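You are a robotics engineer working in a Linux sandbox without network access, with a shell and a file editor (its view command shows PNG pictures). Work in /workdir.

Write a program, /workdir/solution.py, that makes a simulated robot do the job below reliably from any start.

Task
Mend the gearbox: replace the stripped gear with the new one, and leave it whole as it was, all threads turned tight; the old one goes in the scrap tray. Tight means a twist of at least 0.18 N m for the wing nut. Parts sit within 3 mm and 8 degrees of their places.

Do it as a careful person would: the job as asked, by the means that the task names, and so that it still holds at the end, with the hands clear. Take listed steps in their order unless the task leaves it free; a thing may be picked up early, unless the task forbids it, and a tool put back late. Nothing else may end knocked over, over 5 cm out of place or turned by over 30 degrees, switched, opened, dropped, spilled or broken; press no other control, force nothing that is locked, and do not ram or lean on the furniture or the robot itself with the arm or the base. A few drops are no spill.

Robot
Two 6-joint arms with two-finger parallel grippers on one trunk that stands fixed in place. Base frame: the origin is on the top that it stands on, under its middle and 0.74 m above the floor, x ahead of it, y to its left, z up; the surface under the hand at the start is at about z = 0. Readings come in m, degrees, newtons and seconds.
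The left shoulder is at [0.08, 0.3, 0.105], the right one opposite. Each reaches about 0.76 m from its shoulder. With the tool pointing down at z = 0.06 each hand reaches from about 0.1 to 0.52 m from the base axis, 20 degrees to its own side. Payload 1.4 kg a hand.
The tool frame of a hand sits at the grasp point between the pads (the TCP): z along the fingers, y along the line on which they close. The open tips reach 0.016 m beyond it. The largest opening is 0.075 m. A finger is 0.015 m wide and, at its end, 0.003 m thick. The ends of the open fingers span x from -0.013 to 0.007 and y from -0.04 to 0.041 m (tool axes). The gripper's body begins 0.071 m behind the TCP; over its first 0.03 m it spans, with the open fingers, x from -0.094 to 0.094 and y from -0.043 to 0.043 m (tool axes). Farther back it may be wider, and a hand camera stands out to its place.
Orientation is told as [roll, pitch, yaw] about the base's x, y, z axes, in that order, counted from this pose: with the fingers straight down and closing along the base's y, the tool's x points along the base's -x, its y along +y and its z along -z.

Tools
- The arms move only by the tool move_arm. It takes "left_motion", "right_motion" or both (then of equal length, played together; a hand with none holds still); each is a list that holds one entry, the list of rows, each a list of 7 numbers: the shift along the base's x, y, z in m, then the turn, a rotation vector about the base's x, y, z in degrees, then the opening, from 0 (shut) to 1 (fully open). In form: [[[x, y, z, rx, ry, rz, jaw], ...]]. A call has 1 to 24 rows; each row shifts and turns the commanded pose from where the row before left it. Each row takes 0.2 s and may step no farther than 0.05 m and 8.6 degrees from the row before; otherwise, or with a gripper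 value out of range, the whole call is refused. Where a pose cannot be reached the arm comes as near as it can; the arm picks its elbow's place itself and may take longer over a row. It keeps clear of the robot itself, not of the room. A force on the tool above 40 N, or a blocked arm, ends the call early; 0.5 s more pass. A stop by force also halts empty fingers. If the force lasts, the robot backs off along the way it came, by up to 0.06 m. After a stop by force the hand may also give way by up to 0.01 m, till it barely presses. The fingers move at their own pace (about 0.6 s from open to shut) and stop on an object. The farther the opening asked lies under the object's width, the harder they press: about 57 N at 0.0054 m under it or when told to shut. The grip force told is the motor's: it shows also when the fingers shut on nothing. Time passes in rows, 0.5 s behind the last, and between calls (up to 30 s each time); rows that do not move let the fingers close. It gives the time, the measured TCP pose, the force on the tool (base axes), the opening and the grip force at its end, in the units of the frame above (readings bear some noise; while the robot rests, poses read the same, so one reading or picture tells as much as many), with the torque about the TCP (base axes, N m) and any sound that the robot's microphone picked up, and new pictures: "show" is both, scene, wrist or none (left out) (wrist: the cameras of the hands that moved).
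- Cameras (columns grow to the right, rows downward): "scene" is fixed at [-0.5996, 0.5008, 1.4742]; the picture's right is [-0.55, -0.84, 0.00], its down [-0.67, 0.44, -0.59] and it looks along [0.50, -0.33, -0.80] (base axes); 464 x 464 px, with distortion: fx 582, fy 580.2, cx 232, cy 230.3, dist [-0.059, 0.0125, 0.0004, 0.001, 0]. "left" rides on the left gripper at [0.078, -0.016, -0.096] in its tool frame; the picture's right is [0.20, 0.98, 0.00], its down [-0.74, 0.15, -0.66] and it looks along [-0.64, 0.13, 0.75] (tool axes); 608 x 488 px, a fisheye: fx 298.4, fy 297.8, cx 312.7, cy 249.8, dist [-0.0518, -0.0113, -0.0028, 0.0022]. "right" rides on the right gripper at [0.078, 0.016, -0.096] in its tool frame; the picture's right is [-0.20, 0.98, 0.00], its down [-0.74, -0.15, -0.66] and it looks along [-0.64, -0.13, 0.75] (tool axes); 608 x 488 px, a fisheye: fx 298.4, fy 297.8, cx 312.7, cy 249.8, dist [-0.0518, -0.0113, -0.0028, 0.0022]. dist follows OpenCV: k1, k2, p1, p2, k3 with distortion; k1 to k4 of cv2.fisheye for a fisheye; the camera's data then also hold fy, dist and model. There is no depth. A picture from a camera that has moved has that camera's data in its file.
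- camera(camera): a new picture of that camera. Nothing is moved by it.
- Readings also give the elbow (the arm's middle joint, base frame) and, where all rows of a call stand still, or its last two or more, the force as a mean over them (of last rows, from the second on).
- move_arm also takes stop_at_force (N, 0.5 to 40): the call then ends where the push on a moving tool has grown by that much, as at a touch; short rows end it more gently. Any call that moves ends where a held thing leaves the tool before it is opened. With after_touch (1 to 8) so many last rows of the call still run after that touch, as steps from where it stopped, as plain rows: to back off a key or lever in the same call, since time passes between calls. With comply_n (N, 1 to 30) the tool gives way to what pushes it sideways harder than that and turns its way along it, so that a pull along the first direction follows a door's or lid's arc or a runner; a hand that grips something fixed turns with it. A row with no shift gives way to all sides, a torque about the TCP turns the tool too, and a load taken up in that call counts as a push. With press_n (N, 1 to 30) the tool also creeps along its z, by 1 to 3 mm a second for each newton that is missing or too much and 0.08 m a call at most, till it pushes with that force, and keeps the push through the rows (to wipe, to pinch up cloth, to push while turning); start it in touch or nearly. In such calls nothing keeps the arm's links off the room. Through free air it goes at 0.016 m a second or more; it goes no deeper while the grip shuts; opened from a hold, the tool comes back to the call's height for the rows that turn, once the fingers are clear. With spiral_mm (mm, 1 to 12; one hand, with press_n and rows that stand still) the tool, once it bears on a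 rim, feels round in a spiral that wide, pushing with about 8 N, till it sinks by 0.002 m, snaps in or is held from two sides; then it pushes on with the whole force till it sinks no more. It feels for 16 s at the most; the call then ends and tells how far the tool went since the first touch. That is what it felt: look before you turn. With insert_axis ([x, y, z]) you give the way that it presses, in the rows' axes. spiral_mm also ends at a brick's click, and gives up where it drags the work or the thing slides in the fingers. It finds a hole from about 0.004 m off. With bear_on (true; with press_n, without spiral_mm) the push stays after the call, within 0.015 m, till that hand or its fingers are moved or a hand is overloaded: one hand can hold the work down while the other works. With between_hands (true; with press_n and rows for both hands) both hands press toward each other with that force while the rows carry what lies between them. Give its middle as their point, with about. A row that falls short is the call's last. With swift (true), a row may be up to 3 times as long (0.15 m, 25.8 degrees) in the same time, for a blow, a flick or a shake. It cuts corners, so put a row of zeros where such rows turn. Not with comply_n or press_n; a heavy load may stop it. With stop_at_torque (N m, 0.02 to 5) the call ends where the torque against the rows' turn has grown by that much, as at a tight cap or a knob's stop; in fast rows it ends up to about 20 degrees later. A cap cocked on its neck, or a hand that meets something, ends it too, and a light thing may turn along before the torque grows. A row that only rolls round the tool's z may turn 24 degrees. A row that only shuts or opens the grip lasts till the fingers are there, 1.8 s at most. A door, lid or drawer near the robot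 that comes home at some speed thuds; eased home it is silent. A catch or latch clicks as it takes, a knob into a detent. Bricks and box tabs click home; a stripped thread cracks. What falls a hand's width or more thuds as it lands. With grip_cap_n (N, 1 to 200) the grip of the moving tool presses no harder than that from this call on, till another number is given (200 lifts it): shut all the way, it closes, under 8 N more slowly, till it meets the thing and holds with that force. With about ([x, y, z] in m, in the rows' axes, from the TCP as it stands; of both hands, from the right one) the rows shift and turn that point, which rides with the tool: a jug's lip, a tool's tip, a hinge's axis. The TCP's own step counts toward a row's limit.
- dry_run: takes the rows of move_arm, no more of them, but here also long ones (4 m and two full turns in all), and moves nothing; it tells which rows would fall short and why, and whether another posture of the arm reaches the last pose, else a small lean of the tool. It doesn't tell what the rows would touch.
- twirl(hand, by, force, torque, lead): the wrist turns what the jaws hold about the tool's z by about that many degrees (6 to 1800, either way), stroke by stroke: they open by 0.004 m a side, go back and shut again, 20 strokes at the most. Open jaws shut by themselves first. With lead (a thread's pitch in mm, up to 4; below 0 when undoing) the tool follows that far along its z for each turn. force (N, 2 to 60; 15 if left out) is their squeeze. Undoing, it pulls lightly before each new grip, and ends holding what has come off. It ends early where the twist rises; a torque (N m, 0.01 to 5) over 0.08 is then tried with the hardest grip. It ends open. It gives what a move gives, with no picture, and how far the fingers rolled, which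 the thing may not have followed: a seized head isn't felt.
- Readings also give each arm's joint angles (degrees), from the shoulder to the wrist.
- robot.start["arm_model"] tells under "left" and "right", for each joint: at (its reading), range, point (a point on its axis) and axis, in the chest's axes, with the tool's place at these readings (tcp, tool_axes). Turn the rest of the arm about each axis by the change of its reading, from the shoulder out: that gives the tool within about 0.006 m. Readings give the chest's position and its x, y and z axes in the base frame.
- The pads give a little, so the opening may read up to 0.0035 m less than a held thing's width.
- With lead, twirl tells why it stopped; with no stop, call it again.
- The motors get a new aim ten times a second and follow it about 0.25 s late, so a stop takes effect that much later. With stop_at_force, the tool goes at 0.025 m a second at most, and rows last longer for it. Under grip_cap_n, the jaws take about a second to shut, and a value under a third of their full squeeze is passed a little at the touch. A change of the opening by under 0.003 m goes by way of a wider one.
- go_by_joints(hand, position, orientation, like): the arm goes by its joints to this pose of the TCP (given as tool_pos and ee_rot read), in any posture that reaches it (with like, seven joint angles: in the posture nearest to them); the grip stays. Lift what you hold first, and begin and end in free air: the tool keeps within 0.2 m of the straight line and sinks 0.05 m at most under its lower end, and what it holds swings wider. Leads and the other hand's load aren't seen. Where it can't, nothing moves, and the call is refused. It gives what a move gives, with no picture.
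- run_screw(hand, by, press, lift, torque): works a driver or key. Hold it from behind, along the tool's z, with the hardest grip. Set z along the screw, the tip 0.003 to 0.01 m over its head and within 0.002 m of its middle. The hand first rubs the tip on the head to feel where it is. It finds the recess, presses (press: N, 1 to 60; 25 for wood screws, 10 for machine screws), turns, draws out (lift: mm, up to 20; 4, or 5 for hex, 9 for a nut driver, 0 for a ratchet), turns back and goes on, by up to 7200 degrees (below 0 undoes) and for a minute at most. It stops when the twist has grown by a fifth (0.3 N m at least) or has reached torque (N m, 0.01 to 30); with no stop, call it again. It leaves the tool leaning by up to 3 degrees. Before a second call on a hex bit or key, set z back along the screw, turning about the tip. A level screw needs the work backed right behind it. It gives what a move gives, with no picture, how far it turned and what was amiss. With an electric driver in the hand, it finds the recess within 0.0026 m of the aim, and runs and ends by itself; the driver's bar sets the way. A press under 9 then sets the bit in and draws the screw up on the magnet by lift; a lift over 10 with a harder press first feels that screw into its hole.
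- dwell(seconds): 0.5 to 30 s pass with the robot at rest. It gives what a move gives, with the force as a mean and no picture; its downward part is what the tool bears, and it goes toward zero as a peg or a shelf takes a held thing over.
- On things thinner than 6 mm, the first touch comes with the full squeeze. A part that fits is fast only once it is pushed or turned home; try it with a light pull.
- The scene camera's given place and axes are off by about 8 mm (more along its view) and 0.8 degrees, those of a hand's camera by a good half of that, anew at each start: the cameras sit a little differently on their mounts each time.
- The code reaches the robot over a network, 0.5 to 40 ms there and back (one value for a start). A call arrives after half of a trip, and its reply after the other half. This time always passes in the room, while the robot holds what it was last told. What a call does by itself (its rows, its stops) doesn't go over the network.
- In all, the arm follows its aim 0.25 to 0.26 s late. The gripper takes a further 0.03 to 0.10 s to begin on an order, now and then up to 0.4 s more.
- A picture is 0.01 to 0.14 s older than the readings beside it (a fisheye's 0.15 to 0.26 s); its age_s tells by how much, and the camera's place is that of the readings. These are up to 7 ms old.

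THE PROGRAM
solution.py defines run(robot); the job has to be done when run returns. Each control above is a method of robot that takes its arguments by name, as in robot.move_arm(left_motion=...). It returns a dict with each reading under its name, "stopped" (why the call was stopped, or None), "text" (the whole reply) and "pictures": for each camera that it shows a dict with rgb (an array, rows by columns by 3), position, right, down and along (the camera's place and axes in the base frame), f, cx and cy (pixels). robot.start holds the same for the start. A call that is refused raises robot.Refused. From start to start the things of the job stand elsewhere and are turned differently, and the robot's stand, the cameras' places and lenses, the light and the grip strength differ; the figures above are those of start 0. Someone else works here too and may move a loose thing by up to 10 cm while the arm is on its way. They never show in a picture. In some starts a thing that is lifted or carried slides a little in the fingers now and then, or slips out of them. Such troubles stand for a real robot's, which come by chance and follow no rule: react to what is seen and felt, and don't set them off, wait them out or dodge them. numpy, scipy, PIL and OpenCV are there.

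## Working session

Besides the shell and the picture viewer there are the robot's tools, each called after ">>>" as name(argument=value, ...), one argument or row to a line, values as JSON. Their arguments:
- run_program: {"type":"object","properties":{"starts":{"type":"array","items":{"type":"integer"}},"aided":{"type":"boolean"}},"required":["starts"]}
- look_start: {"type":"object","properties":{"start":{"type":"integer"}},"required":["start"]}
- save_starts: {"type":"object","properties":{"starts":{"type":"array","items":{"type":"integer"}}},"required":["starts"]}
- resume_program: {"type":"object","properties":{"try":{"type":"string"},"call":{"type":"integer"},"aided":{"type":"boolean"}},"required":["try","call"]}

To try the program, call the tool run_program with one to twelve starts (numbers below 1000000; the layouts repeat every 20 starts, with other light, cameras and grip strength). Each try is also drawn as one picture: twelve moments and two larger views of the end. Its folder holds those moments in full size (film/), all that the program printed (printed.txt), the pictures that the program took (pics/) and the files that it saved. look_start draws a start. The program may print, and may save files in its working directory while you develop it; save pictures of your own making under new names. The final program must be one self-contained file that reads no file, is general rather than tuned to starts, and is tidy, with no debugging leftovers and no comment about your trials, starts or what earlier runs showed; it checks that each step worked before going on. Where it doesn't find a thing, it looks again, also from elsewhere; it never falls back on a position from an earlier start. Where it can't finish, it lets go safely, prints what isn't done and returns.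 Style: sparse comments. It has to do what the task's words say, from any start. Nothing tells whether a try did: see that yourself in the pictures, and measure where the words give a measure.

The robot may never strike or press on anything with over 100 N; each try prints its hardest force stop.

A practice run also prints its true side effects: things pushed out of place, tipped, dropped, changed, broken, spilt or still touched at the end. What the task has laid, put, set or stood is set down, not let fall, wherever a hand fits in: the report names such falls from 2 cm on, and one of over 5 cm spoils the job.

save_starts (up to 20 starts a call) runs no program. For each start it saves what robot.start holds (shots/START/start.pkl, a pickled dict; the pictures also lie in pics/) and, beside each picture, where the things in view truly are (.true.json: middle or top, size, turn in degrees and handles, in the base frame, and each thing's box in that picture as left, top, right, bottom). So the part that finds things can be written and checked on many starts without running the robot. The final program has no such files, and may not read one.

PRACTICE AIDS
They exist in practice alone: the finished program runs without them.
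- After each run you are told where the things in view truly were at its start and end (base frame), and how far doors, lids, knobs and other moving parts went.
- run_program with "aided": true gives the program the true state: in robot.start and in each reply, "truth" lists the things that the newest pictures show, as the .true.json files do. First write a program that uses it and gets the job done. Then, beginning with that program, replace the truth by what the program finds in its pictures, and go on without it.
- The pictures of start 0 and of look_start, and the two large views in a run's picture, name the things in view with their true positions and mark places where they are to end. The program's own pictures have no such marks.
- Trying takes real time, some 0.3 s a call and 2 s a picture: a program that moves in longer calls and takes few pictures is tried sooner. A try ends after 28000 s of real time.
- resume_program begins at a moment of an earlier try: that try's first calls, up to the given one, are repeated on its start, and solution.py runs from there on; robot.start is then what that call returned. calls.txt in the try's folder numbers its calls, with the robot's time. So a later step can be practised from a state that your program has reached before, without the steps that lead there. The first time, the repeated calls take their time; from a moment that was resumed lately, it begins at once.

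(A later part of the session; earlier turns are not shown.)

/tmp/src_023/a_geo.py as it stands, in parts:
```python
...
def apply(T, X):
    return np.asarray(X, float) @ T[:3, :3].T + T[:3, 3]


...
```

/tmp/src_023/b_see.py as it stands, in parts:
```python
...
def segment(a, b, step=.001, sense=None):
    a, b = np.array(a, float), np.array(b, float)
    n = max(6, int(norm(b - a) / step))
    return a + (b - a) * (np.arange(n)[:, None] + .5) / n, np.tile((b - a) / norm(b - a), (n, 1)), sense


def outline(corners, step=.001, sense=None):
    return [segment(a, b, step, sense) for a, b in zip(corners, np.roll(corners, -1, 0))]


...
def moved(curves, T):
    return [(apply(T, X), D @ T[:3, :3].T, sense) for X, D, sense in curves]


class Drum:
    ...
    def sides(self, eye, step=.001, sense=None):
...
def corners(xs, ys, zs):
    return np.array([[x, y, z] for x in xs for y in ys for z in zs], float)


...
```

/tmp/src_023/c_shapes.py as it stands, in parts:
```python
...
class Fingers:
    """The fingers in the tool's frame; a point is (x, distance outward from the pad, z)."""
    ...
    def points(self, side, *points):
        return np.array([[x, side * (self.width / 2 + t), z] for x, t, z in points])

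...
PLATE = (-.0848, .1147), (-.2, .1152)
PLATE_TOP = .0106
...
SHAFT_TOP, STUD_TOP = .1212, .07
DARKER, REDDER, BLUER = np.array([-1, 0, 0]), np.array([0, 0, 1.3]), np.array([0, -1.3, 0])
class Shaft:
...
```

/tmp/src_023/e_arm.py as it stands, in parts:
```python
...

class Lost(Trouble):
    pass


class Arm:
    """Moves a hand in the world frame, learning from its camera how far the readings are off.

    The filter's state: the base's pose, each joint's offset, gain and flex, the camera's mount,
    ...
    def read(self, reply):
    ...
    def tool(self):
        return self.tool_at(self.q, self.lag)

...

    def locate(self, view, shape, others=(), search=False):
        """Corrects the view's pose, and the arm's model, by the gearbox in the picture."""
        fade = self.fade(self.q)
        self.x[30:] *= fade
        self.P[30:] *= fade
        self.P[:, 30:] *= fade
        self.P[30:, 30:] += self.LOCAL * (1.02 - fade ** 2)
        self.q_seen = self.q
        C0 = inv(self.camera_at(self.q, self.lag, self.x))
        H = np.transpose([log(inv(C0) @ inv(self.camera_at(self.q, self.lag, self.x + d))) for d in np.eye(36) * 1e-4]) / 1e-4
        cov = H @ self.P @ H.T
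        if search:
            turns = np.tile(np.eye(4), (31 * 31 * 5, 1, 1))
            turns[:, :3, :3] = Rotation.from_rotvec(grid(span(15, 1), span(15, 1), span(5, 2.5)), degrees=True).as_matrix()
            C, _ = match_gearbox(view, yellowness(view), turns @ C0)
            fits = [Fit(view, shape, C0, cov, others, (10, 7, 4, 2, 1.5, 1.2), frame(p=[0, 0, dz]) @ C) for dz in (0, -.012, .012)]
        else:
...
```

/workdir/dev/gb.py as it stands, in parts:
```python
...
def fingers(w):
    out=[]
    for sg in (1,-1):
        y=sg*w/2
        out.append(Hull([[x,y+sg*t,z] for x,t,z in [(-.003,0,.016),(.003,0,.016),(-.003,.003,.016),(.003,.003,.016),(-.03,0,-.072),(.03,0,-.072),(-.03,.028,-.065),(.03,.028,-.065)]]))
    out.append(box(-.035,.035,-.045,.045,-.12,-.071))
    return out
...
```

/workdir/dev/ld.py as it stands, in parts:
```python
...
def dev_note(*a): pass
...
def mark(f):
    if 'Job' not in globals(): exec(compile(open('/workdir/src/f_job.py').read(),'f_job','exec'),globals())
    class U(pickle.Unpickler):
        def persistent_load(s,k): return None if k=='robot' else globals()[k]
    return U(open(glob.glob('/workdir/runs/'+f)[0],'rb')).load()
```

```bash
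cd /workdir; cat src/a_geo.py src/b_see.py
```

```text
"""Mend the gearbox: strip it, scrap the old gear, fit the new one and build it up again.

World frame: origin on the table under the gearbox shaft, z up, the wing nuts along y, the motor toward -y.
Poses are 4x4 matrices; lengths are in metres and angles in radians unless a name says otherwise.
"""
import cv2
import numpy as np
from scipy.ndimage import gaussian_filter1d, uniform_filter1d
from scipy.spatial import ConvexHull
from scipy.spatial.transform import Rotation

DEG = np.pi / 180
UP = np.array([0., 0., 1.])
DOWN = np.diag([-1., 1., -1.])


# ---------------------------------------------------------------- geometry

def rot(v):
    return cv2.Rodrigues(np.asarray(v, float))[0]


def rotvec(R):
    return Rotation.from_matrix(R).as_rotvec()


def frame(R=None, p=None):
    T = np.eye(4)
    if R is not None:
        T[:3, :3] = R
    if p is not None:
        T[:3, 3] = p
    return T


def place(x=0., y=0., z=0., yaw=0.):
    return frame(rot([0, 0, yaw]), [x, y, z])


def hand(p, yaw, tilt=0.):
    """A tool's pose with the fingers tilted from straight down toward yaw."""
    return frame(rot([0, 0, yaw]) @ rot([0, -tilt, 0]) @ DOWN, p)


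def inv(T):
    return frame(T[:3, :3].T, -T[:3, :3].T @ T[:3, 3])


def apply(T, X):
    return np.asarray(X, float) @ T[:3, :3].T + T[:3, 3]


def exp(x):
    return frame(rot(x[3:]), x[:3])


def log(T):
    return np.r_[T[:3, 3], rotvec(T[:3, :3])]


def blend(A, B, t):
    R = rot(t * rotvec(B[:3, :3] @ A[:3, :3].T)) @ A[:3, :3]
    return frame(R, A[:3, 3] + t * (B[:3, 3] - A[:3, 3]))


def raised(T, dz):
    return place(z=dz) @ T


def yaw_of(T):
    return np.arctan2(T[1, 0] - T[0, 1], T[0, 0] + T[1, 1])


def heading(tool):
    return yaw_of(tool @ frame(DOWN))


def lean_of(T):
    return np.arccos(np.clip(T[2, 2], -1, 1))


def wrap(a, period=2 * np.pi):
    return (a + period / 2) % period - period / 2


def norm(v):
    return float(np.linalg.norm(v))


def skew(v):
    return np.array([[0, -v[2], v[1]], [v[2], 0, -v[0]], [-v[1], v[0], 0]])


def adjoint(T):
    """Maps a small motion given in frame T to the frame that T is given in."""
    R = T[:3, :3]
    return np.block([[R, skew(T[:3, 3]) @ R], [np.zeros((3, 3)), R]])


def spread(shift, turn_deg):
    """Covariance of a pose."""
    return np.diag(np.r_[np.ones(3) * shift, np.ones(3) * turn_deg * DEG] ** 2)


def grid(*axes):
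    return np.stack(np.meshgrid(*axes, indexing='ij'), -1).reshape(-1, len(axes))


def span(half, step):
    return np.arange(-round(half / step), round(half / step) + 1) * step


class Chain:
    """The kinematics of an arm as its motors read it."""
    JOINTS = [0, 1, 3, 4, 5, 6]

    def __init__(self, start, side):
        m = start['arm_model'][side]
        chest = np.array(start['chest position'])
        self.q0 = np.radians(m['at'])[self.JOINTS]
        self.limits = np.radians(m['range'])[self.JOINTS]
        self.points = np.array(m['point'])[self.JOINTS] + chest
        self.axes = np.array(m['axis'])[self.JOINTS]
        self.axes /= np.linalg.norm(self.axes, axis=1)[:, None]
        self.tool = frame(Rotation.from_matrix(np.transpose(m['tool_axes'])).as_matrix(), m['tcp'] + chest)

    def walk(self, q):
        R, t, axes, points = np.eye(3), np.zeros(3), [], []
        for axis, point, turn in zip(self.axes, self.points, q - self.q0):
            axes.append(R @ axis)
            points.append(R @ point + t)
            R = rot(axes[-1] * turn) @ R
            t = points[-1] - R @ point
        T = frame(R, t) @ self.tool
        return T, np.vstack([np.cross(axes, T[:3, 3] - points).T, np.transpose(axes)])

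    def pose(self, q):
        return self.walk(q)[0]

    def solve(self, T, q):
        for _ in range(25):
            S, J = self.walk(q)
            e = np.r_[T[:3, 3] - S[:3, 3], cv2.Rodrigues(T[:3, :3] @ S[:3, :3].T)[0].ravel()]
            if np.abs(e).max() < 2e-5:
                return q
            d = np.linalg.solve(J.T @ J + 1e-6 * np.eye(6), J.T @ e)
            q = q + d * min(1, .4 / np.abs(d).max())
        return None

    def room(self, q):
        return min((q - self.limits[:, 0]).min(), (self.limits[:, 1] - q).min())


# ---------------------------------------------------------------- pictures

class View:
    """A picture with its lens; T is the camera's pose in the world once that is known."""

    def __init__(self, data):
        self.rgb = np.ascontiguousarray(data['rgb'])
        R = Rotation.from_matrix(np.array([data['right'], data['down'], data['along']], float).T).as_matrix()
        self.T = frame(R, data['position'])
        self.f = np.array([data['f'], data.get('fy', data['f'])])
        self.c = np.array([data['cx'], data['cy']], float)
        self.k = np.r_[data.get('dist', []), np.zeros(5)]
        self.fisheye = data.get('model') == 'fisheye'
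        h, w = self.rgb.shape[:2]
        self.blind, self.busy = np.ones((h, w), np.uint8), None
        self.blind[4:-4, 4:-4] = 0
        if self.fisheye:
            v, u = np.mgrid[:h, :w]
            self.blind[np.hypot(u - w / 2, v - h / 2) > w / 2 - 14] = 1
        self.smooth = cv2.GaussianBlur(self.rgb.astype(np.float32), (0, 0), .6)
        self.tones = self.smooth @ np.array([[1 / 3, .5, .7], [1 / 3, .5, -.7], [1 / 3, -1, 0]], np.float32)

    def pixels(self, X):
        """Pixels of points given in the camera's frame."""
        k = self.k
        if self.fisheye:
            r = np.hypot(X[..., 0], X[..., 1]) + 1e-12
            t = np.minimum(np.arctan2(r, X[..., 2]), 1.5)
            t2 = t * t
            m = X[..., :2] * (t * (1 + t2 * (k[0] + t2 * (k[1] + t2 * (k[2] + t2 * k[3])))) / r)[..., None]
        else:
            z = np.maximum(X[..., 2], 1e-3)
            x, y = X[..., 0] / z, X[..., 1] / z
            r2 = np.minimum(x * x + y * y, 1.5)
            g = 1 + r2 * (k[0] + r2 * (k[1] + r2 * k[4]))
            m = np.stack([x * g + 2 * k[2] * x * y + k[3] * (r2 + 2 * x * x),
                          y * g + k[2] * (r2 + 2 * y * y) + 2 * k[3] * x * y], -1)
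        return m * self.f + self.c

    def project(self, X):
        return self.pixels(apply(inv(self.T), X))

    def sample(self, image, uv):
        flat = uv.reshape(-1, 2).astype(np.float32)
        rows = np.resize(flat, (len(flat) // 1024 + 1, 1024, 2))
        out = cv2.remap(image, rows, None, cv2.INTER_LINEAR, borderMode=cv2.BORDER_REPLICATE)
        return out.reshape(-1, *image.shape[2:])[:len(flat)].reshape(*uv.shape[:-1], *image.shape[2:])

    def shows(self, uv):
        h, w = self.blind.shape
        return self.blind[np.clip(uv[..., 1], 0, h - 1).astype(int), np.clip(uv[..., 0], 0, w - 1).astype(int)] == 0

    def block(self, X, grow=3):
        """Blinds the picture behind the convex body with these corners, given in the camera's frame."""
        t = np.linspace(0, .5, 5)[:, None, None, None]
        hull = cv2.convexHull(self.pixels(X[:, None] * t + X[None] * (1 - t)).reshape(-1, 2).round().astype(np.int32))
        cv2.fillConvexPoly(self.blind, hull, 1)
        cv2.polylines(self.blind, [hull], True, 1, 2 * grow)


def segment(a, b, step=.001, sense=None):
    a, b = np.array(a, float), np.array(b, float)
    n = max(6, int(norm(b - a) / step))
    return a + (b - a) * (np.arange(n)[:, None] + .5) / n, np.tile((b - a) / norm(b - a), (n, 1)), sense


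def outline(corners, step=.001, sense=None):
    return [segment(a, b, step, sense) for a, b in zip(corners, np.roll(corners, -1, 0))]


def circle(r, z, at=(0, 0), step=.0008, sense=None, arc=(0, 360)):
    a = np.linspace(*arc, max(16, int((arc[1] - arc[0]) * DEG * r / step)), endpoint=False) * DEG
    return np.c_[at[0] + r * np.cos(a), at[1] + r * np.sin(a), z + 0 * a], np.c_[-np.sin(a), np.cos(a), 0 * a], sense


def moved(curves, T):
    return [(apply(T, X), D @ T[:3, :3].T, sense) for X, D, sense in curves]


class Drum:
    """A cylinder or cone about the z axis of frame T."""

    def __init__(self, r, z0, z1, T=np.eye(4), top=None):
        self.r0, self.r1, self.z0, self.z1, self.T = r, r if top is None else top, z0, z1, T

    def radius(self, z):
        return self.r0 + (self.r1 - self.r0) * (z - self.z0) / (self.z1 - self.z0)

    def hides(self, eye, X, margin):
        o = apply(inv(self.T), eye)
        d = apply(inv(self.T), X) - o
        dz = np.where(np.abs(d[:, 2]) < 1e-9, 1e-9, d[:, 2])
        a, b = (self.z0 - margin - o[2]) / dz, (self.z1 + margin - o[2]) / dz
        lo, hi = np.maximum(np.minimum(a, b), 0), np.minimum(np.maximum(a, b), 1)
        P = o + d * np.clip(-(d[:, :2] @ o[:2]) / ((d[:, :2] ** 2).sum(1) + 1e-12), lo, hi)[:, None]
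        return (lo < hi) & (np.hypot(P[:, 0], P[:, 1]) < self.radius(np.clip(P[:, 2], self.z0, self.z1)) + margin)

    def sides(self, eye, step=.001, sense=None):
        o = apply(inv(self.T), eye)
        ratio = self.radius(o[2]) / np.hypot(o[0], o[1])
        out = []
        for s in (1, -1) if abs(ratio) < .98 else ():
            a = np.arctan2(o[1], o[0]) + s * np.arccos(ratio)
            ends = [[r * np.cos(a), r * np.sin(a), z] for r, z in ((self.r0, self.z0), (self.r1, self.z1))]
            out.append(segment(*ends[::s], step, sense))
        return moved(out, self.T)


class Block:
    """The convex hull of some corners."""

    def __init__(self, corners):
        self.faces = ConvexHull(corners).equations

    def hides(self, eye, X, margin):
        normals = self.faces[:, :3]
        rate = (X - eye) @ normals.T
        rate = np.where(np.abs(rate) < 1e-12, 1e-12, rate)
        t = (margin - normals @ eye - self.faces[:, 3]) / rate
        return np.maximum(np.where(rate < 0, t, 0).max(1), 0) < np.minimum(np.where(rate > 0, t, 1).min(1), 1)


class Placed:
    """A shape at pose T."""

    def __init__(self, shape, T):
        self.shape, self.T = shape, T

    def curves(self, eye):
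        return moved(self.shape.curves(apply(inv(self.T), eye)), self.T)

    def hides(self, eye, X, margin):
        eye, X = apply(inv(self.T), eye), apply(inv(self.T), X)
        return np.any([solid.hides(eye, X, margin) for solid in self.shape.solids], 0)


def corners(xs, ys, zs):
    return np.array([[x, y, z] for x in xs for y in ys for z in zs], float)


class Edges:
    """The steps in the picture across the edges of a shape that stands at pose C in the camera's frame."""
    POOL = 5

    def __init__(self, view, shape, C, reach, others=()):
        curves = shape.curves(inv(C)[:3, 3])
        X, D = np.vstack([c[0] for c in curves]), np.vstack([c[1] for c in curves])
        curve = np.concatenate([np.full(len(c[0]), i) for i, c in enumerate(curves)])
        Xc = apply(C, X)
        uv = view.pixels(Xc)
        ok = view.shows(uv)
        for solid, margin in [(Placed(shape, C), -.0003), *((other, .0005) for other in others)]:
            ok[ok] = ~solid.hides(np.zeros(3), Xc[ok], margin)
        run = np.cumsum(np.r_[True, (curve[1:] != curve[:-1]) | (ok[1:] != ok[:-1])])[ok]
        X, D, Xc, uv, curve = X[ok], D[ok], Xc[ok], uv[ok], curve[ok]
        half = self.POOL // 2
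        keep = np.arange(half, len(X) - half)
        keep = keep[run[keep - half] == run[keep + half]][::half]
        self.count = len(keep)
        if not self.count:
            return
        along = view.pixels(apply(C, X + D * 1e-4)) - uv
        normal = np.c_[along[:, 1], -along[:, 0]] / (np.linalg.norm(along, axis=1)[:, None] + 1e-12)
        ds = .5 if reach < 7 else 1.
        s = np.arange(-reach - 2, reach + 2.1, ds)
        tones = uniform_filter1d(view.sample(view.tones, uv[:, None] + s[:, None] * normal[:, None]), self.POOL, 0)[keep]
        slope = gaussian_filter1d(tones, .7 / ds, axis=1, order=1, mode='nearest') / ds
        step = np.linalg.norm(slope, axis=2)
        self.X, self.uv, self.normal, self.curve = X[keep], uv[keep], normal[keep], curve[keep]
        for i, (_, _, sense) in enumerate(curves):
            if sense is not None:
                step[self.curve == i] = np.maximum(slope[self.curve == i] @ np.float32(sense), 0)
        a, b, c = step[:, :-2], step[:, 1:-1], step[:, 2:]
        self.offset = s[1:-1] + ds * np.clip(.5 * (a - c) / np.minimum(a - 2 * b + c, -1e-9), -.5, .5)
        peak = np.where((b > a) & (b >= c) & (np.abs(s[1:-1]) <= reach), b, 0) / (tones[:, 1:-1, 0] + 25)
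        self.merit = peak ** 2 / (peak ** 2 + .02 ** 2) * np.sqrt(peak / (peak.max(1, keepdims=True) + 1e-9))
        rate = np.stack([((view.pixels(Xc[keep] + e * 1e-5) - self.uv) * self.normal).sum(1) for e in C[:3, :3].T], 1)
        self.J = np.c_[rate, np.cross(self.X, rate)] / 1e-5

    def match(self, x, sigma):
        merit = self.merit / (1 + ((self.offset - (self.J @ x)[:, None]) / sigma) ** 2) ** 2
        best = np.arange(self.count), merit.argmax(1)
        return self.offset[best], merit[best]


class Fit:
    """Pulls a shape onto the picture's edges. In the camera's frame, C0 and cov tell where it is expected
    and others are what may hide it."""

    def __init__(self, view, shape, C0, cov, others=(), sigmas=(4, 2, 1.2, 1.2), start=None):
        prior = np.linalg.inv(cov)
        self.C, self.score, self.count, self.cov = C0 if start is None else start, 0., 0, cov
        for sigma in sigmas:
            edges = self.edges = Edges(view, shape, self.C, int(2 * sigma + 2), others)
            if edges.count < 6:
                self.score = 0.
                return
            x, x0 = np.zeros(6), log(inv(C0) @ self.C)
            for _ in range(6):
                offset, weight = edges.match(x, sigma)
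                weight = weight * .3 / max(1, sigma / 2) ** 2
                self.info = edges.J.T @ (edges.J * weight[:, None])
                x = np.linalg.solve(self.info + prior, edges.J.T @ (weight * offset) - prior @ x0)
            self.C = self.C @ exp(x)
            self.merit = edges.match(x, 1.2)[1]
            self.score, self.count = self.merit.mean(), edges.count
        self.cov = np.linalg.inv(self.info + prior)
```

```bash
cd /workdir; cat src/c_shapes.py src/d_find.py; cat exp/full.py; cat dev/build.py; ls dev runs | head -80
```

```text
# ---------------------------------------------------------------- shapes

class Fingers:
    """The fingers in the tool's frame; a point is (x, distance outward from the pad, z)."""
    TIP, HEEL = (.0068, .0002, .016), (-.0061, -.0003, .0145)
    FRONT = [(.0068, .0028, .016), (.007, .0076, -.0115), (.007, .0208, -.0431)]
    ROOT = (-.0527, .0024, -.0378)
    solids = []

    def __init__(self, width):
        self.width = width

    def points(self, side, *points):
        return np.array([[x, side * (self.width / 2 + t), z] for x, t, z in points])

    def curves(self, eye):
        out = []
        for s in (1, -1):
            line = [self.TIP, *self.FRONT]
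            if s * eye[1] < self.width / 2 - .004:
                line = [self.ROOT, self.HEEL, *line]
            P = self.points(s, *line)
            out += [segment(*(a, b)[::s], .001, (1, 0, 0)) for a, b in zip(P, P[1:])]
        return out

    def bodies(self):
        out = [corners((-.075, -.004), (-.056, .056), (-.1, -.06))]
        for s in (1, -1):
            tip, kink, knuckle = self.FRONT
            waist = [kink, (.007, 0, -.0115), (-.029, 0, -.0115), (-.029, .005, -.0115)]
            out.append(self.points(s, self.TIP, self.HEEL, tip, *waist))
            out.append(self.points(s, *waist, knuckle, self.ROOT, (.007, .004, -.043), (-.053, .02, -.04),
                                   (.005, .027, -.055), (-.015, .003, -.07), (-.015, .022, -.065)))
        return out


def mount(side):
    s, z = (1, -.0953) if side == 'left' else (-1, -.0962)
    axes = [[.2034 * s, .9791, -.0006 * s], [-.739, .1533 * s, -.656], [-.6425, .1335 * s, .7546]]
    return frame(Rotation.from_matrix(np.transpose(axes)).as_matrix(), [.0783, -.0164 * s, z])


PAD = np.array([-.001, 0, .009])
LYING = np.array([[0, 1, 0], [0, 0, 1], [1, 0, 0.]])
PLATE = (-.0848, .1147), (-.2, .1152)
PLATE_TOP = .0106
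STUDS = [(0, .073), (0, -.073)]


SHAFT_TOP, STUD_TOP = .1212, .07
DARKER, REDDER, BLUER = np.array([-1, 0, 0]), np.array([0, 0, 1.3]), np.array([0, -1.3, 0])


class Shaft:
    solids = [Drum(.0084, .03, SHAFT_TOP - .002), *[Drum(.003, .055, STUD_TOP, place(*at)) for at in STUDS]]


class Gearbox:
    """The housing on its plate, with the parts that sit on it."""

    def __init__(self, parts=()):
        self.parts = [Placed(part, part.pose) for part in parts]
        self.covered = any(isinstance(part, Cover) for part in parts)
        self.housing = Drum(.0602, PLATE_TOP, .05)
        self.motor = Drum(.0351, -.185, -.088, frame(LYING, (.0705, 0, .0466)))
        self.solids = [self.housing, *Shaft.solids, self.motor, Drum(.039, -.088, -.075, self.motor.T),
                       Drum(.015, -.075, .06, frame(LYING, (.068, 0, .04))), Drum(.061, .05, .056),
                       Block(corners((-.012, .012), (-.085, .085), (PLATE_TOP, .055))), *self.parts]

    def curves(self, eye):
        (x0, x1), (y0, y1) = PLATE
        rim = np.array([(x0, y0), (x1, y0), (x1, y1), (x0, y1)])
        out = []
        for a, b in zip(rim, np.roll(rim, -1, 0)):
            z = .0066 if np.array([b[1] - a[1], a[0] - b[0]]) @ (eye[:2] - a) > 0 else PLATE_TOP
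            out.append(segment([*a, z], [*b, z], .002, -BLUER))
        out += [circle(.0602, PLATE_TOP, step=.0019), *self.housing.sides(eye, .0015), *self.motor.sides(eye, .002),
                *moved([circle(.0351, -.185, step=.0022)], self.motor.T),
                *outline(corners((.06, .0808), (-.1681, -.1071), [.0832])[[0, 2, 3, 1]], .0014),
                *Shaft.solids[0].sides(eye), circle(.0063, SHAFT_TOP, step=.0005)]
        if not self.covered:
            out += [circle(r, .056, step=.0014) for r in (.061, .054)]
            out += [circle(.0115, .056, at, .0007) for at in STUDS]
        return out + [curve for part in self.parts if part.shape.landmark for curve in part.curves(eye)]


class Part:
    """A loose part: its frame lies at the middle of its underside, and it looks the same after a turn of period.

    It is held with the fingertips at height tip, where the fingers read width.
    """
    period, landmark, weight = 0., True, 0.

    def __init__(self, name, seat):
        self.name, self.seat, self.pose = name, seat, seat

    def grasp(self, yaw, tilt):
        """The tool's pose in the part's frame."""
        height = self.tip + .007 * np.cos(tilt) + .0078 * np.sin(tilt)
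        return hand([0, 0, height], yaw, tilt) @ frame(p=-PAD)


class Cap(Part):
    height, radius, tip, width, opening = .032, .0135, .006, .0254, .05
    solids = [Drum(.0135, 0, .032)]

    def curves(self, eye):
        return [circle(.0135, .032, step=.0007), circle(.0135, .0013, step=.0007, sense=BLUER),
                *self.solids[0].sides(eye, .0008, BLUER)]


class Nut(Part):
    height, radius, tip, width, opening = .02, .019, .002, .0141, .036
    period, landmark = np.pi, False
    WING = [(.007, .0115), (.011, .02), (.0172, .02), (.0188, .0147), (.0139, .0052), (.008, .003)]
    solids = [Drum(.0079, 0, .0107), Block([[x, y, z] for y, z in WING for x in (-.0018, .0018)]),
              Block([[x, -y, z] for y, z in WING for x in (-.0018, .0018)])]

    def curves(self, eye):
        out = [circle(.0032, .0107, step=.0003, sense=DARKER), circle(.0081, .0107, step=.0005),
               circle(.0077, 0, step=.0005), *self.solids[0].sides(eye, .0005)]
        for x, s in grid((-.0018, .0018), (-1, 1)):
            P = [[x, s * y, z] for y, z in self.WING]
            out += [segment(a, b, .0005) for a, b in zip(P, P[1:])]
        return out


class Cover(Part):
    height, radius, tip, width, opening = .0312, .085, .013, .0505, .072
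    period, weight = np.pi, 1.5
    solids = [Drum(.0254, .008, .0312), Drum(.0604, 0, .008), *[Drum(.012, 0, .0077, place(*at)) for at in STUDS]]

    def curves(self, eye):
        out = [circle(.0254, .0312), circle(.00925, .0312, step=.0006), circle(.0254, .0082), *self.solids[0].sides(eye)]
        for turn, at in zip((0, 180), STUDS):
            out += [circle(.0604, .008, step=.0013, arc=(turn - 78, turn + 78)),
                    circle(.0121, .008, at, .0007, arc=(turn - 25, turn + 205)), circle(.0036, .008, at, .0005)]
        return out


class Bearing(Part):
    height, radius, tip, width, opening = .012, .02, .002, .0383, .06
    solids = [Drum(.02, 0, .012)]

    def curves(self, eye):
        return [circle(.0174, .0124, step=.0006, sense=REDDER), circle(.0115, .0124, step=.0006, sense=-REDDER),
                circle(.02, .0013), *self.solids[0].sides(eye, .0006)]


class Gear(Part):
    height, radius, tip, width, opening = .036, .05, .02, .0376, .056
    period, weight = np.pi / 3, 5.
    solids = [Drum(.019, .014, .0355), Drum(.048, 0, .014)]

    def curves(self, eye):
        bore = [[.013 * np.cos(a), .013 * np.sin(a), .036] for a in np.arange(6) * self.period]
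        return [circle(.0341, .016, step=.001, sense=DARKER), circle(.0495, .016, step=.00155), circle(.019, .0357),
                circle(.019, .014), *self.solids[0].sides(eye, .0008), *outline(bore, .0005, DARKER)]


# ---------------------------------------------------------------- finding things

def yellowness(view):
    """How much more yellow than the table each pixel is; blue is below zero."""
    s = cv2.GaussianBlur(view.smooth, (0, 0), 1) + 8
    tint = np.log(s[..., :2].min(2) / s[..., 2])
    uv = view.project(grid(np.arange(-.2, .2, .01), np.arange(-.5, .5, .01), [0]))
    tint -= np.percentile(view.sample(tint, uv[view.shows(uv)]), 30)
    return np.where(view.blind, 0, np.clip(tint, -.45, .45)).astype(np.float32)


def match_gearbox(view, tint, poses):
    """Picks, of poses in the camera's frame, the one that best shows the yellowish plate and the blue cap."""
    (x0, x1), (y0, y1) = PLATE
    P = grid(np.arange(x0 - .0325, x1 + .04, .022), np.arange(y0 - .0325, y1 + .04, .022), [PLATE_TOP])
    inside = (P[:, 0] > x0) & (P[:, 0] < x1) & (P[:, 1] > y0) & (P[:, 1] < y1)
    covered = np.hypot(P[:, 0], P[:, 1]) < .07
    covered |= inside & (P[:, 0] > .03) & (P[:, 1] < .06)
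    weight = np.where(inside, 1 / (inside & ~covered).sum(), -1 / (~inside).sum())[~covered]
    P = np.vstack([P[~covered], corners((-.005, .005), (-.005, .005), (.102, .116))])
    weight = np.r_[weight, np.full(8, -.04)]
    scores = np.concatenate([view.sample(tint, view.pixels(P @ C[:, :3, :3].transpose(0, 2, 1) + C[:, None, :3, 3])) @ weight
                             for C in np.array_split(poses, len(poses) // 1000 + 1)])
    return poses[scores.argmax()], scores.max()


def places(*axes):
    x, y, yaw = grid(*axes).T
    T = np.tile(np.eye(4), (len(x), 1, 1))
    T[:, 0, 0] = T[:, 1, 1] = np.cos(yaw)
    T[:, 1, 0], T[:, 0, 1], T[:, 0, 3], T[:, 1, 3] = np.sin(yaw), -np.sin(yaw), x, y
    return T


def find_gearbox(view, shape):
    """The gearbox's pose in the base frame, from the scene camera."""
    to_camera = inv(view.T)
    view.T = place(-.3) @ view.T
    tint = yellowness(view)
    C, _ = match_gearbox(view, tint, to_camera @ places(np.arange(.12, .55, .02), span(.3, .02), span(np.pi, 12 * DEG)))
    C, score = match_gearbox(view, tint, C @ places(span(.02, .005), span(.02, .005), span(10 * DEG, 2 * DEG)))
    fit = Fit(view, shape, C, spread([.01, .01, .001], [.05, .05, 3]), sigmas=(3, 2, 1.2))
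    view.T = inv(fit.C)
    G = inv(to_camera) @ fit.C
    return place(G[0, 3], G[1, 3], 0, yaw_of(G)) if score > .15 else None


def edge_field(view, blur):
    """Each pixel's edge strength, as a complex number whose angle is twice that of the edge."""
    tones = cv2.GaussianBlur(view.tones, (0, 0), .8)
    g = (cv2.Sobel(tones, -1, 1, 0) + 1j * cv2.Sobel(tones, -1, 0, 1)) / (8 * (tones[..., :1] + 25))
    field = (g ** 2).sum(2) / ((np.abs(g) ** 2).sum(2) + .025 ** 2) * (view.blind == 0)
    return cv2.GaussianBlur(np.dstack([field.real, field.imag]).astype(np.float32), (0, 0), blur)


def match_edges(view, shape, poses, step, count):
    """Rates world poses, about step apart, by how well the picture has edges where the shape's would be."""
    middle = poses[len(poses) // 2, :3, 3]
    field = edge_field(view, max(.5, .4 * step * view.f[0] / norm(middle - view.T[:3, 3])))
    turns, which = np.unique(poses[:, :3, :3].round(4), axis=0, return_inverse=True)
    scores, to_camera = np.zeros(len(poses)), inv(view.T)
    for i, R in enumerate(turns):
        eye = R.T @ (view.T[:3, 3] - middle)
        X, D = (np.vstack(column) for column in list(zip(*shape.curves(eye)))[:2])
        seen = np.flatnonzero(~Placed(shape, np.eye(4)).hides(eye, X, -.0003))
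        seen = seen[np.linspace(0, len(seen) - 1, count).astype(int)]
        these = which.ravel() == i
        P = apply(to_camera, X[seen] @ R.T + poses[these, None, :3, 3]).astype(np.float32)
        uv = view.pixels(P)
        along = (view.pixels(P + D[seen] @ (to_camera[:3, :3] @ R).T * .001) - uv) @ [1, 1j]
        expected = -(along / np.abs(along)) ** 2
        scores[these] = ((view.sample(field, uv) @ [1, -1j]) * (expected - expected.mean(1, keepdims=True))).real.mean(1)
    return scores


def on_bench(poses):
    """Sets these poses down on the table or the plate."""
    (x0, x1), (y0, y1) = PLATE
    x, y = poses[..., 0, 3], poses[..., 1, 3]
    poses[..., 2, 3] += PLATE_TOP * ((x > x0) & (x < x1) & (y > y0) & (y < y1))
    return poses


def find_part(view, part, near, reach, others=(), taken=()):
    """The best fit of an upright part that stands within reach of a point, but at none of the points taken."""
    step, winged = max(.002, part.radius / 14), isinstance(part, Nut)
    poses = on_bench(places(near[0] + span(reach, step), near[1] + span(reach, step), np.arange(0, 180 if winged else 1, 15) * DEG))
    scores, fits = match_edges(view, part, poses, step, 90), []
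    for x, y in taken:
        scores[np.hypot(poses[:, 0, 3] - x, poses[:, 1, 3] - y) < .015] = -1
    for _ in range(2 if reach < .03 else 10):
        x, y = poses[scores.argmax(), :2, 3]
        scores[np.hypot(poses[:, 0, 3] - x, poses[:, 1, 3] - y) < .007] = -1
        close = on_bench(places(x + span(step, step / 2), y + span(step, step / 2), np.arange(0, part.period + 1e-6, 5 * DEG)))
        rating, yaws = match_edges(view, part, close, step / 2, 250), np.arctan2(close[:, 1, 0], close[:, 0, 0])
        for _ in range(3 if winged else 1):
            best = rating.argmax()
            rating[np.abs(wrap(yaws - yaws[best], np.pi)) < 20 * DEG] = -1
            cov = spread([.004, .004, .003], [.7, .7, 6 if part.period else .01])
            fits.append(Fit(view, part, inv(view.T) @ close[best], cov, others, (3, 2, 1.2, 1.2)))
    return max(fits, key=lambda fit: fit.score * min(1, fit.count / 60))


def find_on_shaft(view, part, others=()):
    """The best fit of a part that is anywhere on its shaft or stud."""
    top, yaws = STUD_TOP if isinstance(part, Nut) else SHAFT_TOP, np.arange(0, part.period + 1e-6, 5 * DEG)
    poses = np.array([place(*part.seat[:2, 3], z, yaw) for z, yaw in grid(np.arange(part.seat[2, 3], top, .001), yaws)])
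    C = inv(view.T) @ poses[match_edges(view, part, poses, .001, 250).argmax()]
    return Fit(view, part, C, spread([.0007, .0007, .003], [1, 1, 4 if part.period else .01]), others, (3, 2, 1.2, 1.2))


def find_turn(view, nut):
    """How a wing nut is turned on its stud."""
    poses = place(*nut.pose[:3, 3]) @ places(span(.002, .001), span(.002, .001), np.arange(0, np.pi, 5 * DEG))
    return yaw_of(poses[match_edges(view, nut, poses, .001, 250).argmax()])


def find_tray(view, near, reach):
    """Where the picture shows a red square of the tray's size, and how clearly."""
    s = view.smooth + 8
    red = np.where(view.blind, 0, np.where(s[..., 0] > 1.7 * s[..., 1:].max(2), 1, -1)).astype(np.float32)
    P = grid(span(.105, .015), span(.105, .015), [.015])
    inside = np.abs(P[:, :2]).max(1) < .08
    weight = np.where(inside, .7 / inside.sum(), -.3 / (~inside).sum())
    for reach, step in ((reach, .02), (.02, .004)):
        poses = places(near[0] + span(reach, step), near[1] + span(reach, step), np.arange(0, 90, 15) * DEG)
        scores = view.sample(red, view.project(P @ poses[:, :3, :3].transpose(0, 2, 1) + poses[:, None, :3, 3])) @ weight
        near = poses[scores.argmax(), :2, 3]
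    return near, scores.max()


def clutter(view, spot, radius):
    """The strongest edge on a round patch of the table, or None where too little of the patch shows."""
    P = grid(span(radius, .003), span(radius, .003), [0])
    uv = view.project(P[np.hypot(P[:, 0], P[:, 1]) <= radius] + spot)
    if view.shows(uv).mean() < .7:
        return None
    if view.busy is None:
        view.busy = np.linalg.norm(edge_field(view, 1.5), axis=2) * (cv2.dilate(view.blind, np.ones((11, 11))) == 0)
    return np.percentile(view.sample(view.busy, uv), 99)


def main(robot):
    if '_STATE' in globals(): J=dev_load(robot)
    else:
        J=Job(robot); J.stage=0; J.begin(); dev_mark('s0',J)
    try:
        for A in J.arms.values():
            if A.held and A.width < A.held.width-.004: J.recover(A)
        for k,(name,part,leave) in list(enumerate(J.steps()))[J.stage:globals().get('UNTIL',99)]:
            dev_note('STEP',k,name,_D.get('time'))
            J.handle(part,leave); J.stage=k+1; dev_mark(f's{k+1}',J)
        dev_note('DONE'); print('DONE')
    except Trouble as e:
        dev_note('FAIL',e,_tb.format_exc()); print('FAIL',e)
        dev_mark('fail',J)
        for A in J.arms.values(): A.snap()
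    J.stand_down()
# build.py main.py [markfile]  -> dev solution ;  build.py final
import sys,glob,base64,zlib,re
src=''.join(open(f).read() for f in sorted(glob.glob('/workdir/src/[a-z]_*.py')))
if sys.argv[1]=='final':
    src=''.join(l for l in src.splitlines(True) if not l.rstrip().endswith('# dev')).rstrip()+'\n'
    out=sys.argv[2] if len(sys.argv)>2 else '/workdir/solution.py'
    open(out,'w').write(src); sys.exit()
src+=open('/workdir/dev/hooks.py').read()
if len(sys.argv)>2:
    n=int(sys.argv[2][:-4].split('_')[-1]); print('call',n)
    src+=f'_N0={n}\n_STATE={base64.b64encode(zlib.compress(open(sys.argv[2],"rb").read()))!r}\n'
src+=open(sys.argv[1]).read()+'''
def run(robot):
    robot = Log(robot)
    try: main(robot)
    except Exception: dev_note(_tb.format_exc()); print(_tb.format_exc()[-600:])
    finally: dev_save()
'''
compile(src,'s','exec'); open('/workdir/solution.py','w').write(src)
dev:
ba.py
ba1.pkl
ba2.pkl
ba2.py
build.py
cam.py
chk.py
dl.py
ev.py
fing.pkl
fing.py
fit.py
gb.py
hooks.py
kin.py
ld.py
lg.sh
lib0.py
lib1.py
mont.py
plan.py
sm.sh

runs:
002_start1
003_start16
004_start16
004_start2
004_start4
004_start7
005_start13
005_start16
005_start19
005_start2
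005_start5
005_start8
006_start2
007_start2
008_start2
009_start2
010_start0
010_start1
010_start3
010_start4
011_start2
012_start2
013_start2
014_start2
015_start2
016_start2
017_start0
017_start17
017_start4
017_start8
018_start0
019_start8
020_start4
021_start20
021_start23
021_start24
021_start38
022_start43
022_start45
023_start60
023_start63
023_start66
023_start67
023_start69
023_start71
023_start74
023_start78
```

```bash
cd /workdir; python - <<'E'
import re
def sub(f,a,b,n=1):
    s=open(f).read(); assert s.count(a)==n,(f,a,s.count(a)); open(f,'w').write(s.replace(a,b))
E_,F,C,D,B='src/e_arm.py','src/f_job.py','src/c_shapes.py','src/d_find.py','src/b_see.py'
# --- arm
sub(E_,'''class Lost(Trouble):
    pass
''','''class Lost(Trouble):
    """A part has slipped out of the fingers."""


class Misfit(Trouble):
    """A part does not go into its place as it is held."""
''')
sub(E_,'''    def locate(self, view, shape, others=(), search=False):
        """Corrects the view's pose, and the arm's model, by the gearbox in the picture."""
        fade = self.fade(self.q)
        self.x[30:] *= fade
        self.P[30:] *= fade
        self.P[:, 30:] *= fade
        self.P[30:, 30:] += self.LOCAL * (1.02 - fade ** 2)
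        self.q_seen = self.q
''','''    def forget(self):
        """Fades the local error by the way that the arm has come since it was last measured."""
        fade = self.fade(self.q)
        self.x[30:] *= fade
        self.P[30:] *= fade
        self.P[:, 30:] *= fade
        self.P[30:, 30:] += self.LOCAL * (1.02 - fade ** 2)
        self.q_seen = self.q

    def touch(self, level):
        """Corrects the arm's model by the height of the surface that the fingertips rest on."""
        tips = np.vstack([Fingers(self.width).points(side, Fingers.TIP, Fingers.HEEL) for side in (1, -1)])
        off = level - apply(self.tool, tips)[:, 2].min()
        dev_note('TOUCH', round(off * 1e3, 1), self.reply[self.side + '_force'])  # dev
        if abs(off) < .009:
            self.forget()
            self.x[30:33] += self.tool[2, :3] * off

    def locate(self, view, shape, others=(), search=False):
        """Corrects the view's pose, and the arm's model, by the gearbox in the picture."""
        self.forget()
''')
# --- shapes
sub(C,'''        (x0, x1), (y0, y1) = PLATE
        rim = np.array([(x0, y0), (x1, y0), (x1, y1), (x0, y1)])
        out = []
        for a, b in zip(rim, np.roll(rim, -1, 0)):
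            z = .0066 if np.array([b[1] - a[1], a[0] - b[0]]) @ (eye[:2] - a) > 0 else PLATE_TOP
            out.append(segment([*a, z], [*b, z], .002, -BLUER))
        out += [circle(.0602, PLATE_TOP, step=.0019), *self.housing.sides(eye, .0015), *self.motor.sides(eye, .002),
                *moved([circle(.0351, -.185, step=.0022)], self.motor.T),
                *outline(corners((.06, .0808), (-.1681, -.1071), [.0832])[[0, 2, 3, 1]], .0014),
                *Shaft.solids[0].sides(eye), circle(.0063, SHAFT_TOP, step=.0005)]
''','''        out = [*slab(PLATE, .0066, PLATE_TOP, eye, -BLUER),
               circle(.0602, PLATE_TOP, step=.0019), *self.housing.sides(eye, .0015), *self.motor.sides(eye, .002),
               *moved([circle(.0351, -.185, step=.0022)], self.motor.T),
               *outline(corners((.06, .0808), (-.1681, -.1071), [.0832])[[0, 2, 3, 1]], .0014),
               *Shaft.solids[0].sides(eye), circle(.0063, SHAFT_TOP, step=.0005)]
''')
sub(C,'''class Part:
''','''class Tray:
    solids = []

    def curves(self, eye):
        return slab(((-.075, .075), (-.08, .08)), 0, .03, eye, REDDER)


class Part:
''')
sub(B,'''def circle(r, z,''','''def slab(box, bottom, top, eye, sense):
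    """The silhouette of a flat box."""
    (x0, x1), (y0, y1) = box
    rim, out = np.array([(x0, y0), (x1, y0), (x1, y1), (x0, y1)]), []
    for a, b in zip(rim, np.roll(rim, -1, 0)):
        z = bottom if np.array([b[1] - a[1], a[0] - b[0]]) @ (eye[:2] - a) > 0 else top
        out.append(segment([*a, z], [*b, z], .002, sense))
    return out


def circle(r, z,''')
E
cat dev/ld.py; cat dev/hooks.py; cat dev/chk.py; grep -n "tray" runs/023_start60/*.txt | head -20; ls runs/023_start60 | head -30
```

```text
import sys,json,glob,pickle,os,time
for _f in sorted(glob.glob('/workdir/src/[a-e]_*.py')): exec(compile(open(_f).read(),_f,'exec'))
np.set_printoptions(precision=4,suppress=True,linewidth=200)
def loadpic(f):
    d=json.load(open(f[:-4]+'.json')); d['rgb']=cv2.imread(f)[:,:,::-1].copy(); return d
def shot(s): return pickle.load(open(f'/workdir/shots/{s}/start.pkl','rb'))
def truth(s):
    out={}
    for c in ['left','right','scene']:
        for t in json.load(open(f'/workdir/shots/{s}/pics/000_{c}.true.json'))['things']: out.setdefault(t['name'],t); out[t['name']].update(t)
    return out
def draw(view,fits=(),sc=2,blind=False,flip=True,crop=None,shapes=(),gam=1):
    rgb=view.rgb if gam==1 else (255*(view.rgb/255.)**gam).astype(np.uint8)
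    im=cv2.resize(rgb[:,:,::-1],None,fx=sc,fy=sc,interpolation=cv2.INTER_CUBIC)
    if blind:
        c,_=cv2.findContours(cv2.resize(view.blind,None,fx=sc,fy=sc,interpolation=cv2.INTER_NEAREST),cv2.RETR_LIST,cv2.CHAIN_APPROX_NONE); cv2.drawContours(im,c,-1,(255,255,0),1)
    for F in fits:
        if F is None or not F.count or not F.edges.count: continue
        e=F.edges
        for u,w in zip(view.pixels(apply(F.C,e.X)),F.merit):
            p=(u+.5)*sc-.5; cv2.circle(im,tuple((p*8).astype(int)),8,(0,255,0) if w>.3 else (0,0,255),-1,cv2.LINE_AA,3)
    for X in shapes:
        for u in view.project(X):
            p=(u+.5)*sc-.5; cv2.circle(im,tuple((p*8).astype(int)),6,(255,0,255),-1,cv2.LINE_AA,3)
    if crop is not None:
        (u,v),h=crop; im=cv2.getRectSubPix(im,(int(2*h*sc),int(2*h*sc)),(float((u+.5)*sc-.5),float((v+.5)*sc-.5)))
    return np.ascontiguousarray(im[::-1,::-1]) if flip and view.fisheye else im
def sheet(ims,cols,out='/tmp/m.png',names=None):
    h=max(i.shape[0] for i in ims); w=max(i.shape[1] for i in ims); rows=(len(ims)+cols-1)//cols
    M=np.zeros((rows*h,cols*w,3),np.uint8)
    for k,i in enumerate(ims):
        i=i.copy()
        if names: cv2.putText(i,str(names[k]),(3,14),0,.5,(0,255,255),1)
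        M[k//cols*h:k//cols*h+i.shape[0],k%cols*w:k%cols*w+i.shape[1]]=i
    cv2.imwrite(out,M)
def dev_note(*a): pass
def dev_view(*a): pass
def dev_fit(*a): pass
def lastrun(k=-1): return sorted(glob.glob('/workdir/runs/*'),key=os.path.getmtime)[k]
class Run:
    def __init__(s,run):
        s.dir=run if run.startswith('/') else '/workdir/runs/'+run.replace('runs/',''); d=pickle.load(open(s.dir+'/log.pkl','rb')); s.log=d['log']; s.views=d['views']
        fs={c:sorted(glob.glob(f'{s.dir}/pics/*_{c}.png'),key=lambda f:int(os.path.basename(f).split('_')[0])) for c in ['left','right','scene']}
        for c in fs:
            vs=[v for v in s.views if v['side']==c]
            for v,f in zip(vs[::-1],fs[c][::-1]): v['file']=f
    def view(s,i):
        d=s.views[i]; v=View(loadpic(d['file'])); v.T=d['T']; v.d=d
        if d['side']!='scene':
            for b in Fingers(d['width']).bodies(): v.block(apply(inv(d['mount']),b))
        return v
    def draw(s,i,sc=1,fits=True,at=None,h=120,gam=1,shapes=()):
        v=s.view(i); im=draw(v,(),sc,flip=False,gam=gam,shapes=shapes)
        for f in v.d['fits'] if fits else []:
            for u,w in zip(f['uv'],f['merit']):
                p=(u+.5)*sc-.5; cv2.circle(im,tuple((p*8).astype(int)),7,((0,255,0) if f['name']=='box' else (255,255,0)) if w>.3 else (0,0,255),-1,cv2.LINE_AA,3)
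        if at is not None:
            u=v.project(np.array(at,float)) if len(at)==3 else at; im=cv2.getRectSubPix(im,(int(2*h*sc),int(2*h*sc)),(float((u[0]+.5)*sc-.5),float((u[1]+.5)*sc-.5)))
        return np.ascontiguousarray(im[::-1,::-1]) if v.fisheye else im
    def show(s,ids=None,cols=3,**kw):
        ids=range(len(s.views)) if ids is None else ids; sheet([s.draw(i,**kw) for i in ids],cols,names=[f"{i} n{s.views[i]['n']} "+' '.join(f"{f['name']} {f['score']:.2f}" for f in s.views[i]['fits']) for i in ids])
def mark(f):
    if 'Job' not in globals(): exec(compile(open('/workdir/src/f_job.py').read(),'f_job','exec'),globals())
    class U(pickle.Unpickler):
        def persistent_load(s,k): return None if k=='robot' else globals()[k]
    return U(open(glob.glob('/workdir/runs/'+f)[0],'rb')).load()
import pickle as _pk, time as _tm, base64 as _b64, zlib as _zl, traceback as _tb
np.set_printoptions(precision=4, suppress=True, linewidth=220)
_D = dict(log=[], views=[], fits=[], n=0, f=open('dev.txt', 'w'), t0=_tm.time())
class Log:
    def __init__(s, robot):
        s._r = robot; s.start = robot.start; s.Refused = robot.Refused
        _D['log'].append(('start', {}, s._strip(robot.start)))
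    def _strip(s, r):
        r = dict(r); r['pictures'] = {c: {k: v for k, v in p.items() if k != 'rgb'} for c, p in r.get('pictures', {}).items()}
        return r
    def __getattr__(s, name):
        if name.startswith('__'): raise AttributeError(name)
        def f(**kw):
            r = getattr(s._r, name)(**kw); _D['log'].append((name, kw, s._strip(r))); _D['n'] += 1
            if r.get('truth'): _D['truth'] = r['truth']
            if 'time_s' in r: _D['time'] = r['time_s']
            return r
        return f
def dev_note(*a):
    print(_D['n'], *a, file=_D['f'], flush=True)
def dev_view(arm, view):
    view.id = len(_D['views'])
    _D['views'].append(dict(n=_D['n'], side=arm.side if arm else 'scene', T=view.T.copy(), mount=arm and arm.mount, width=arm and arm.width, q=arm and arm.q, lag=arm and arm.lag, truth=_D.get('truth'), fits=[], view=view))
    dev_note('view', view.id, arm.side if arm else 'scene')
def dev_fit(name, view, fit, d=None):
    dev_note('fit', name, round(fit.score, 2), fit.count, '' if d is None else np.r_[(apply(d, [0, 0, .09]) - [0, 0, .09]) * 1000, np.degrees(log(d)[3:])].round(2))
    if hasattr(view, 'id') and fit.count and fit.edges.count:
        _D['views'][view.id]['fits'].append(dict(name=name, C=fit.C, score=fit.score, uv=view.pixels(apply(fit.C, fit.edges.X)).astype(np.float32), merit=fit.merit.astype(np.float32)))
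    dev_flush(2)
def dev_flush(keep=0):
    for v in _D['views'][:len(_D['views']) - keep]:
        if 'view' in v: v['T'] = v.pop('view').T
def dev_save():
    dev_flush()
    _pk.dump(dict(log=_D['log'], views=_D['views']), open('log.pkl', 'wb'))
    dev_note('real', round(_tm.time() - _D['t0']), 'sim', _D.get('time'))
class _P(_pk.Pickler):
    def persistent_id(s, o):
        if isinstance(o, Log): return 'robot'
        if isinstance(o, type) and o.__name__ in globals() and globals()[o.__name__] is o and o.__module__ == Log.__module__: return o.__name__
def dev_mark(name, state):
    _P(open(f'mark_{name}_{_D["n"]}.pkl', 'wb')).dump(state); dev_note('MARK', name)
def dev_load(robot):
    import io
    class U(_pk.Unpickler):
        def persistent_load(s, k): return robot if k == 'robot' else globals()[k]
    _D['n'] = _N0
    return U(io.BytesIO(_zl.decompress(_b64.b64decode(_STATE)))).load()
def tr(name): 
    return [(t['centre'],t['yaw'],t['tilt']) for t in _D.get('truth',[]) if t['name']==name]
def brief(r, side):
    other = 'right' if side == 'left' else 'left'
    return ' | '.join(l for l in r['text'].splitlines() if not l.startswith((other + '_', 'chest', side + '_elbow')))
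import sys,glob,pickle,re,os
for d in sorted(glob.glob(f'/workdir/runs/{sys.argv[1]}_*')):
    log=pickle.load(open(d+'/log.pkl','rb'))['log']; txt=open(d+'/dev.txt').read().splitlines()
    print('==',os.path.basename(d),[(i,r['heard']) for i,(n,kw,r) in enumerate(log) if r.get('heard')])
    fm=max((sum(x*x for x in r[s+'_force'])**.5,i) for i,(n,kw,r) in enumerate(log) for s in('left','right') if s+'_force' in r)
    cur=[]
    for l in txt:
        w=l.split()
        if len(w)<3: continue
        if w[1]=='RUN': cur.append(f"|s{w[2]}:{w[4]}" if w[3]=='False' or int(w[2])>=10 else '')
        if w[1]=='TIGHT': cur.append(f' {w[2]}@{w[4]}')
        if w[1]=='STEP' and cur: print('   ',''.join(cur)[-150:]); cur=[]
    print('    maxF %.0f@%d'%fm,'enter',[l.split()[2][:3] for l in txt if ' ENTER ' in l].__len__(),'seat',sum(' SEAT ' in l for l in txt),'pull',[l.split()[2] for l in txt if ' PULL ' in l],'tray',[re.findall(r'\[.*\]',l)[0] for l in txt if l.split()[1:2]==['tray']])
runs/023_start60/dev.txt:48:32 tray [ 0.0192 -0.3246] 0.9870135967548068
runs/023_start60/dev.txt:270:233 tray [ 0.0152 -0.3206] 0.55
calls.txt
dev.txt
film
film.png
log.pkl
mark_s0_32.pkl
mark_s10_443.pkl
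mark_s11_528.pkl
mark_s12_561.pkl
mark_s1_51.pkl
mark_s2_113.pkl
mark_s3_180.pkl
mark_s4_199.pkl
mark_s5_218.pkl
mark_s6_241.pkl
mark_s7_276.pkl
mark_s8_326.pkl
mark_s9_360.pkl
pics
printed.txt
solution.py
```

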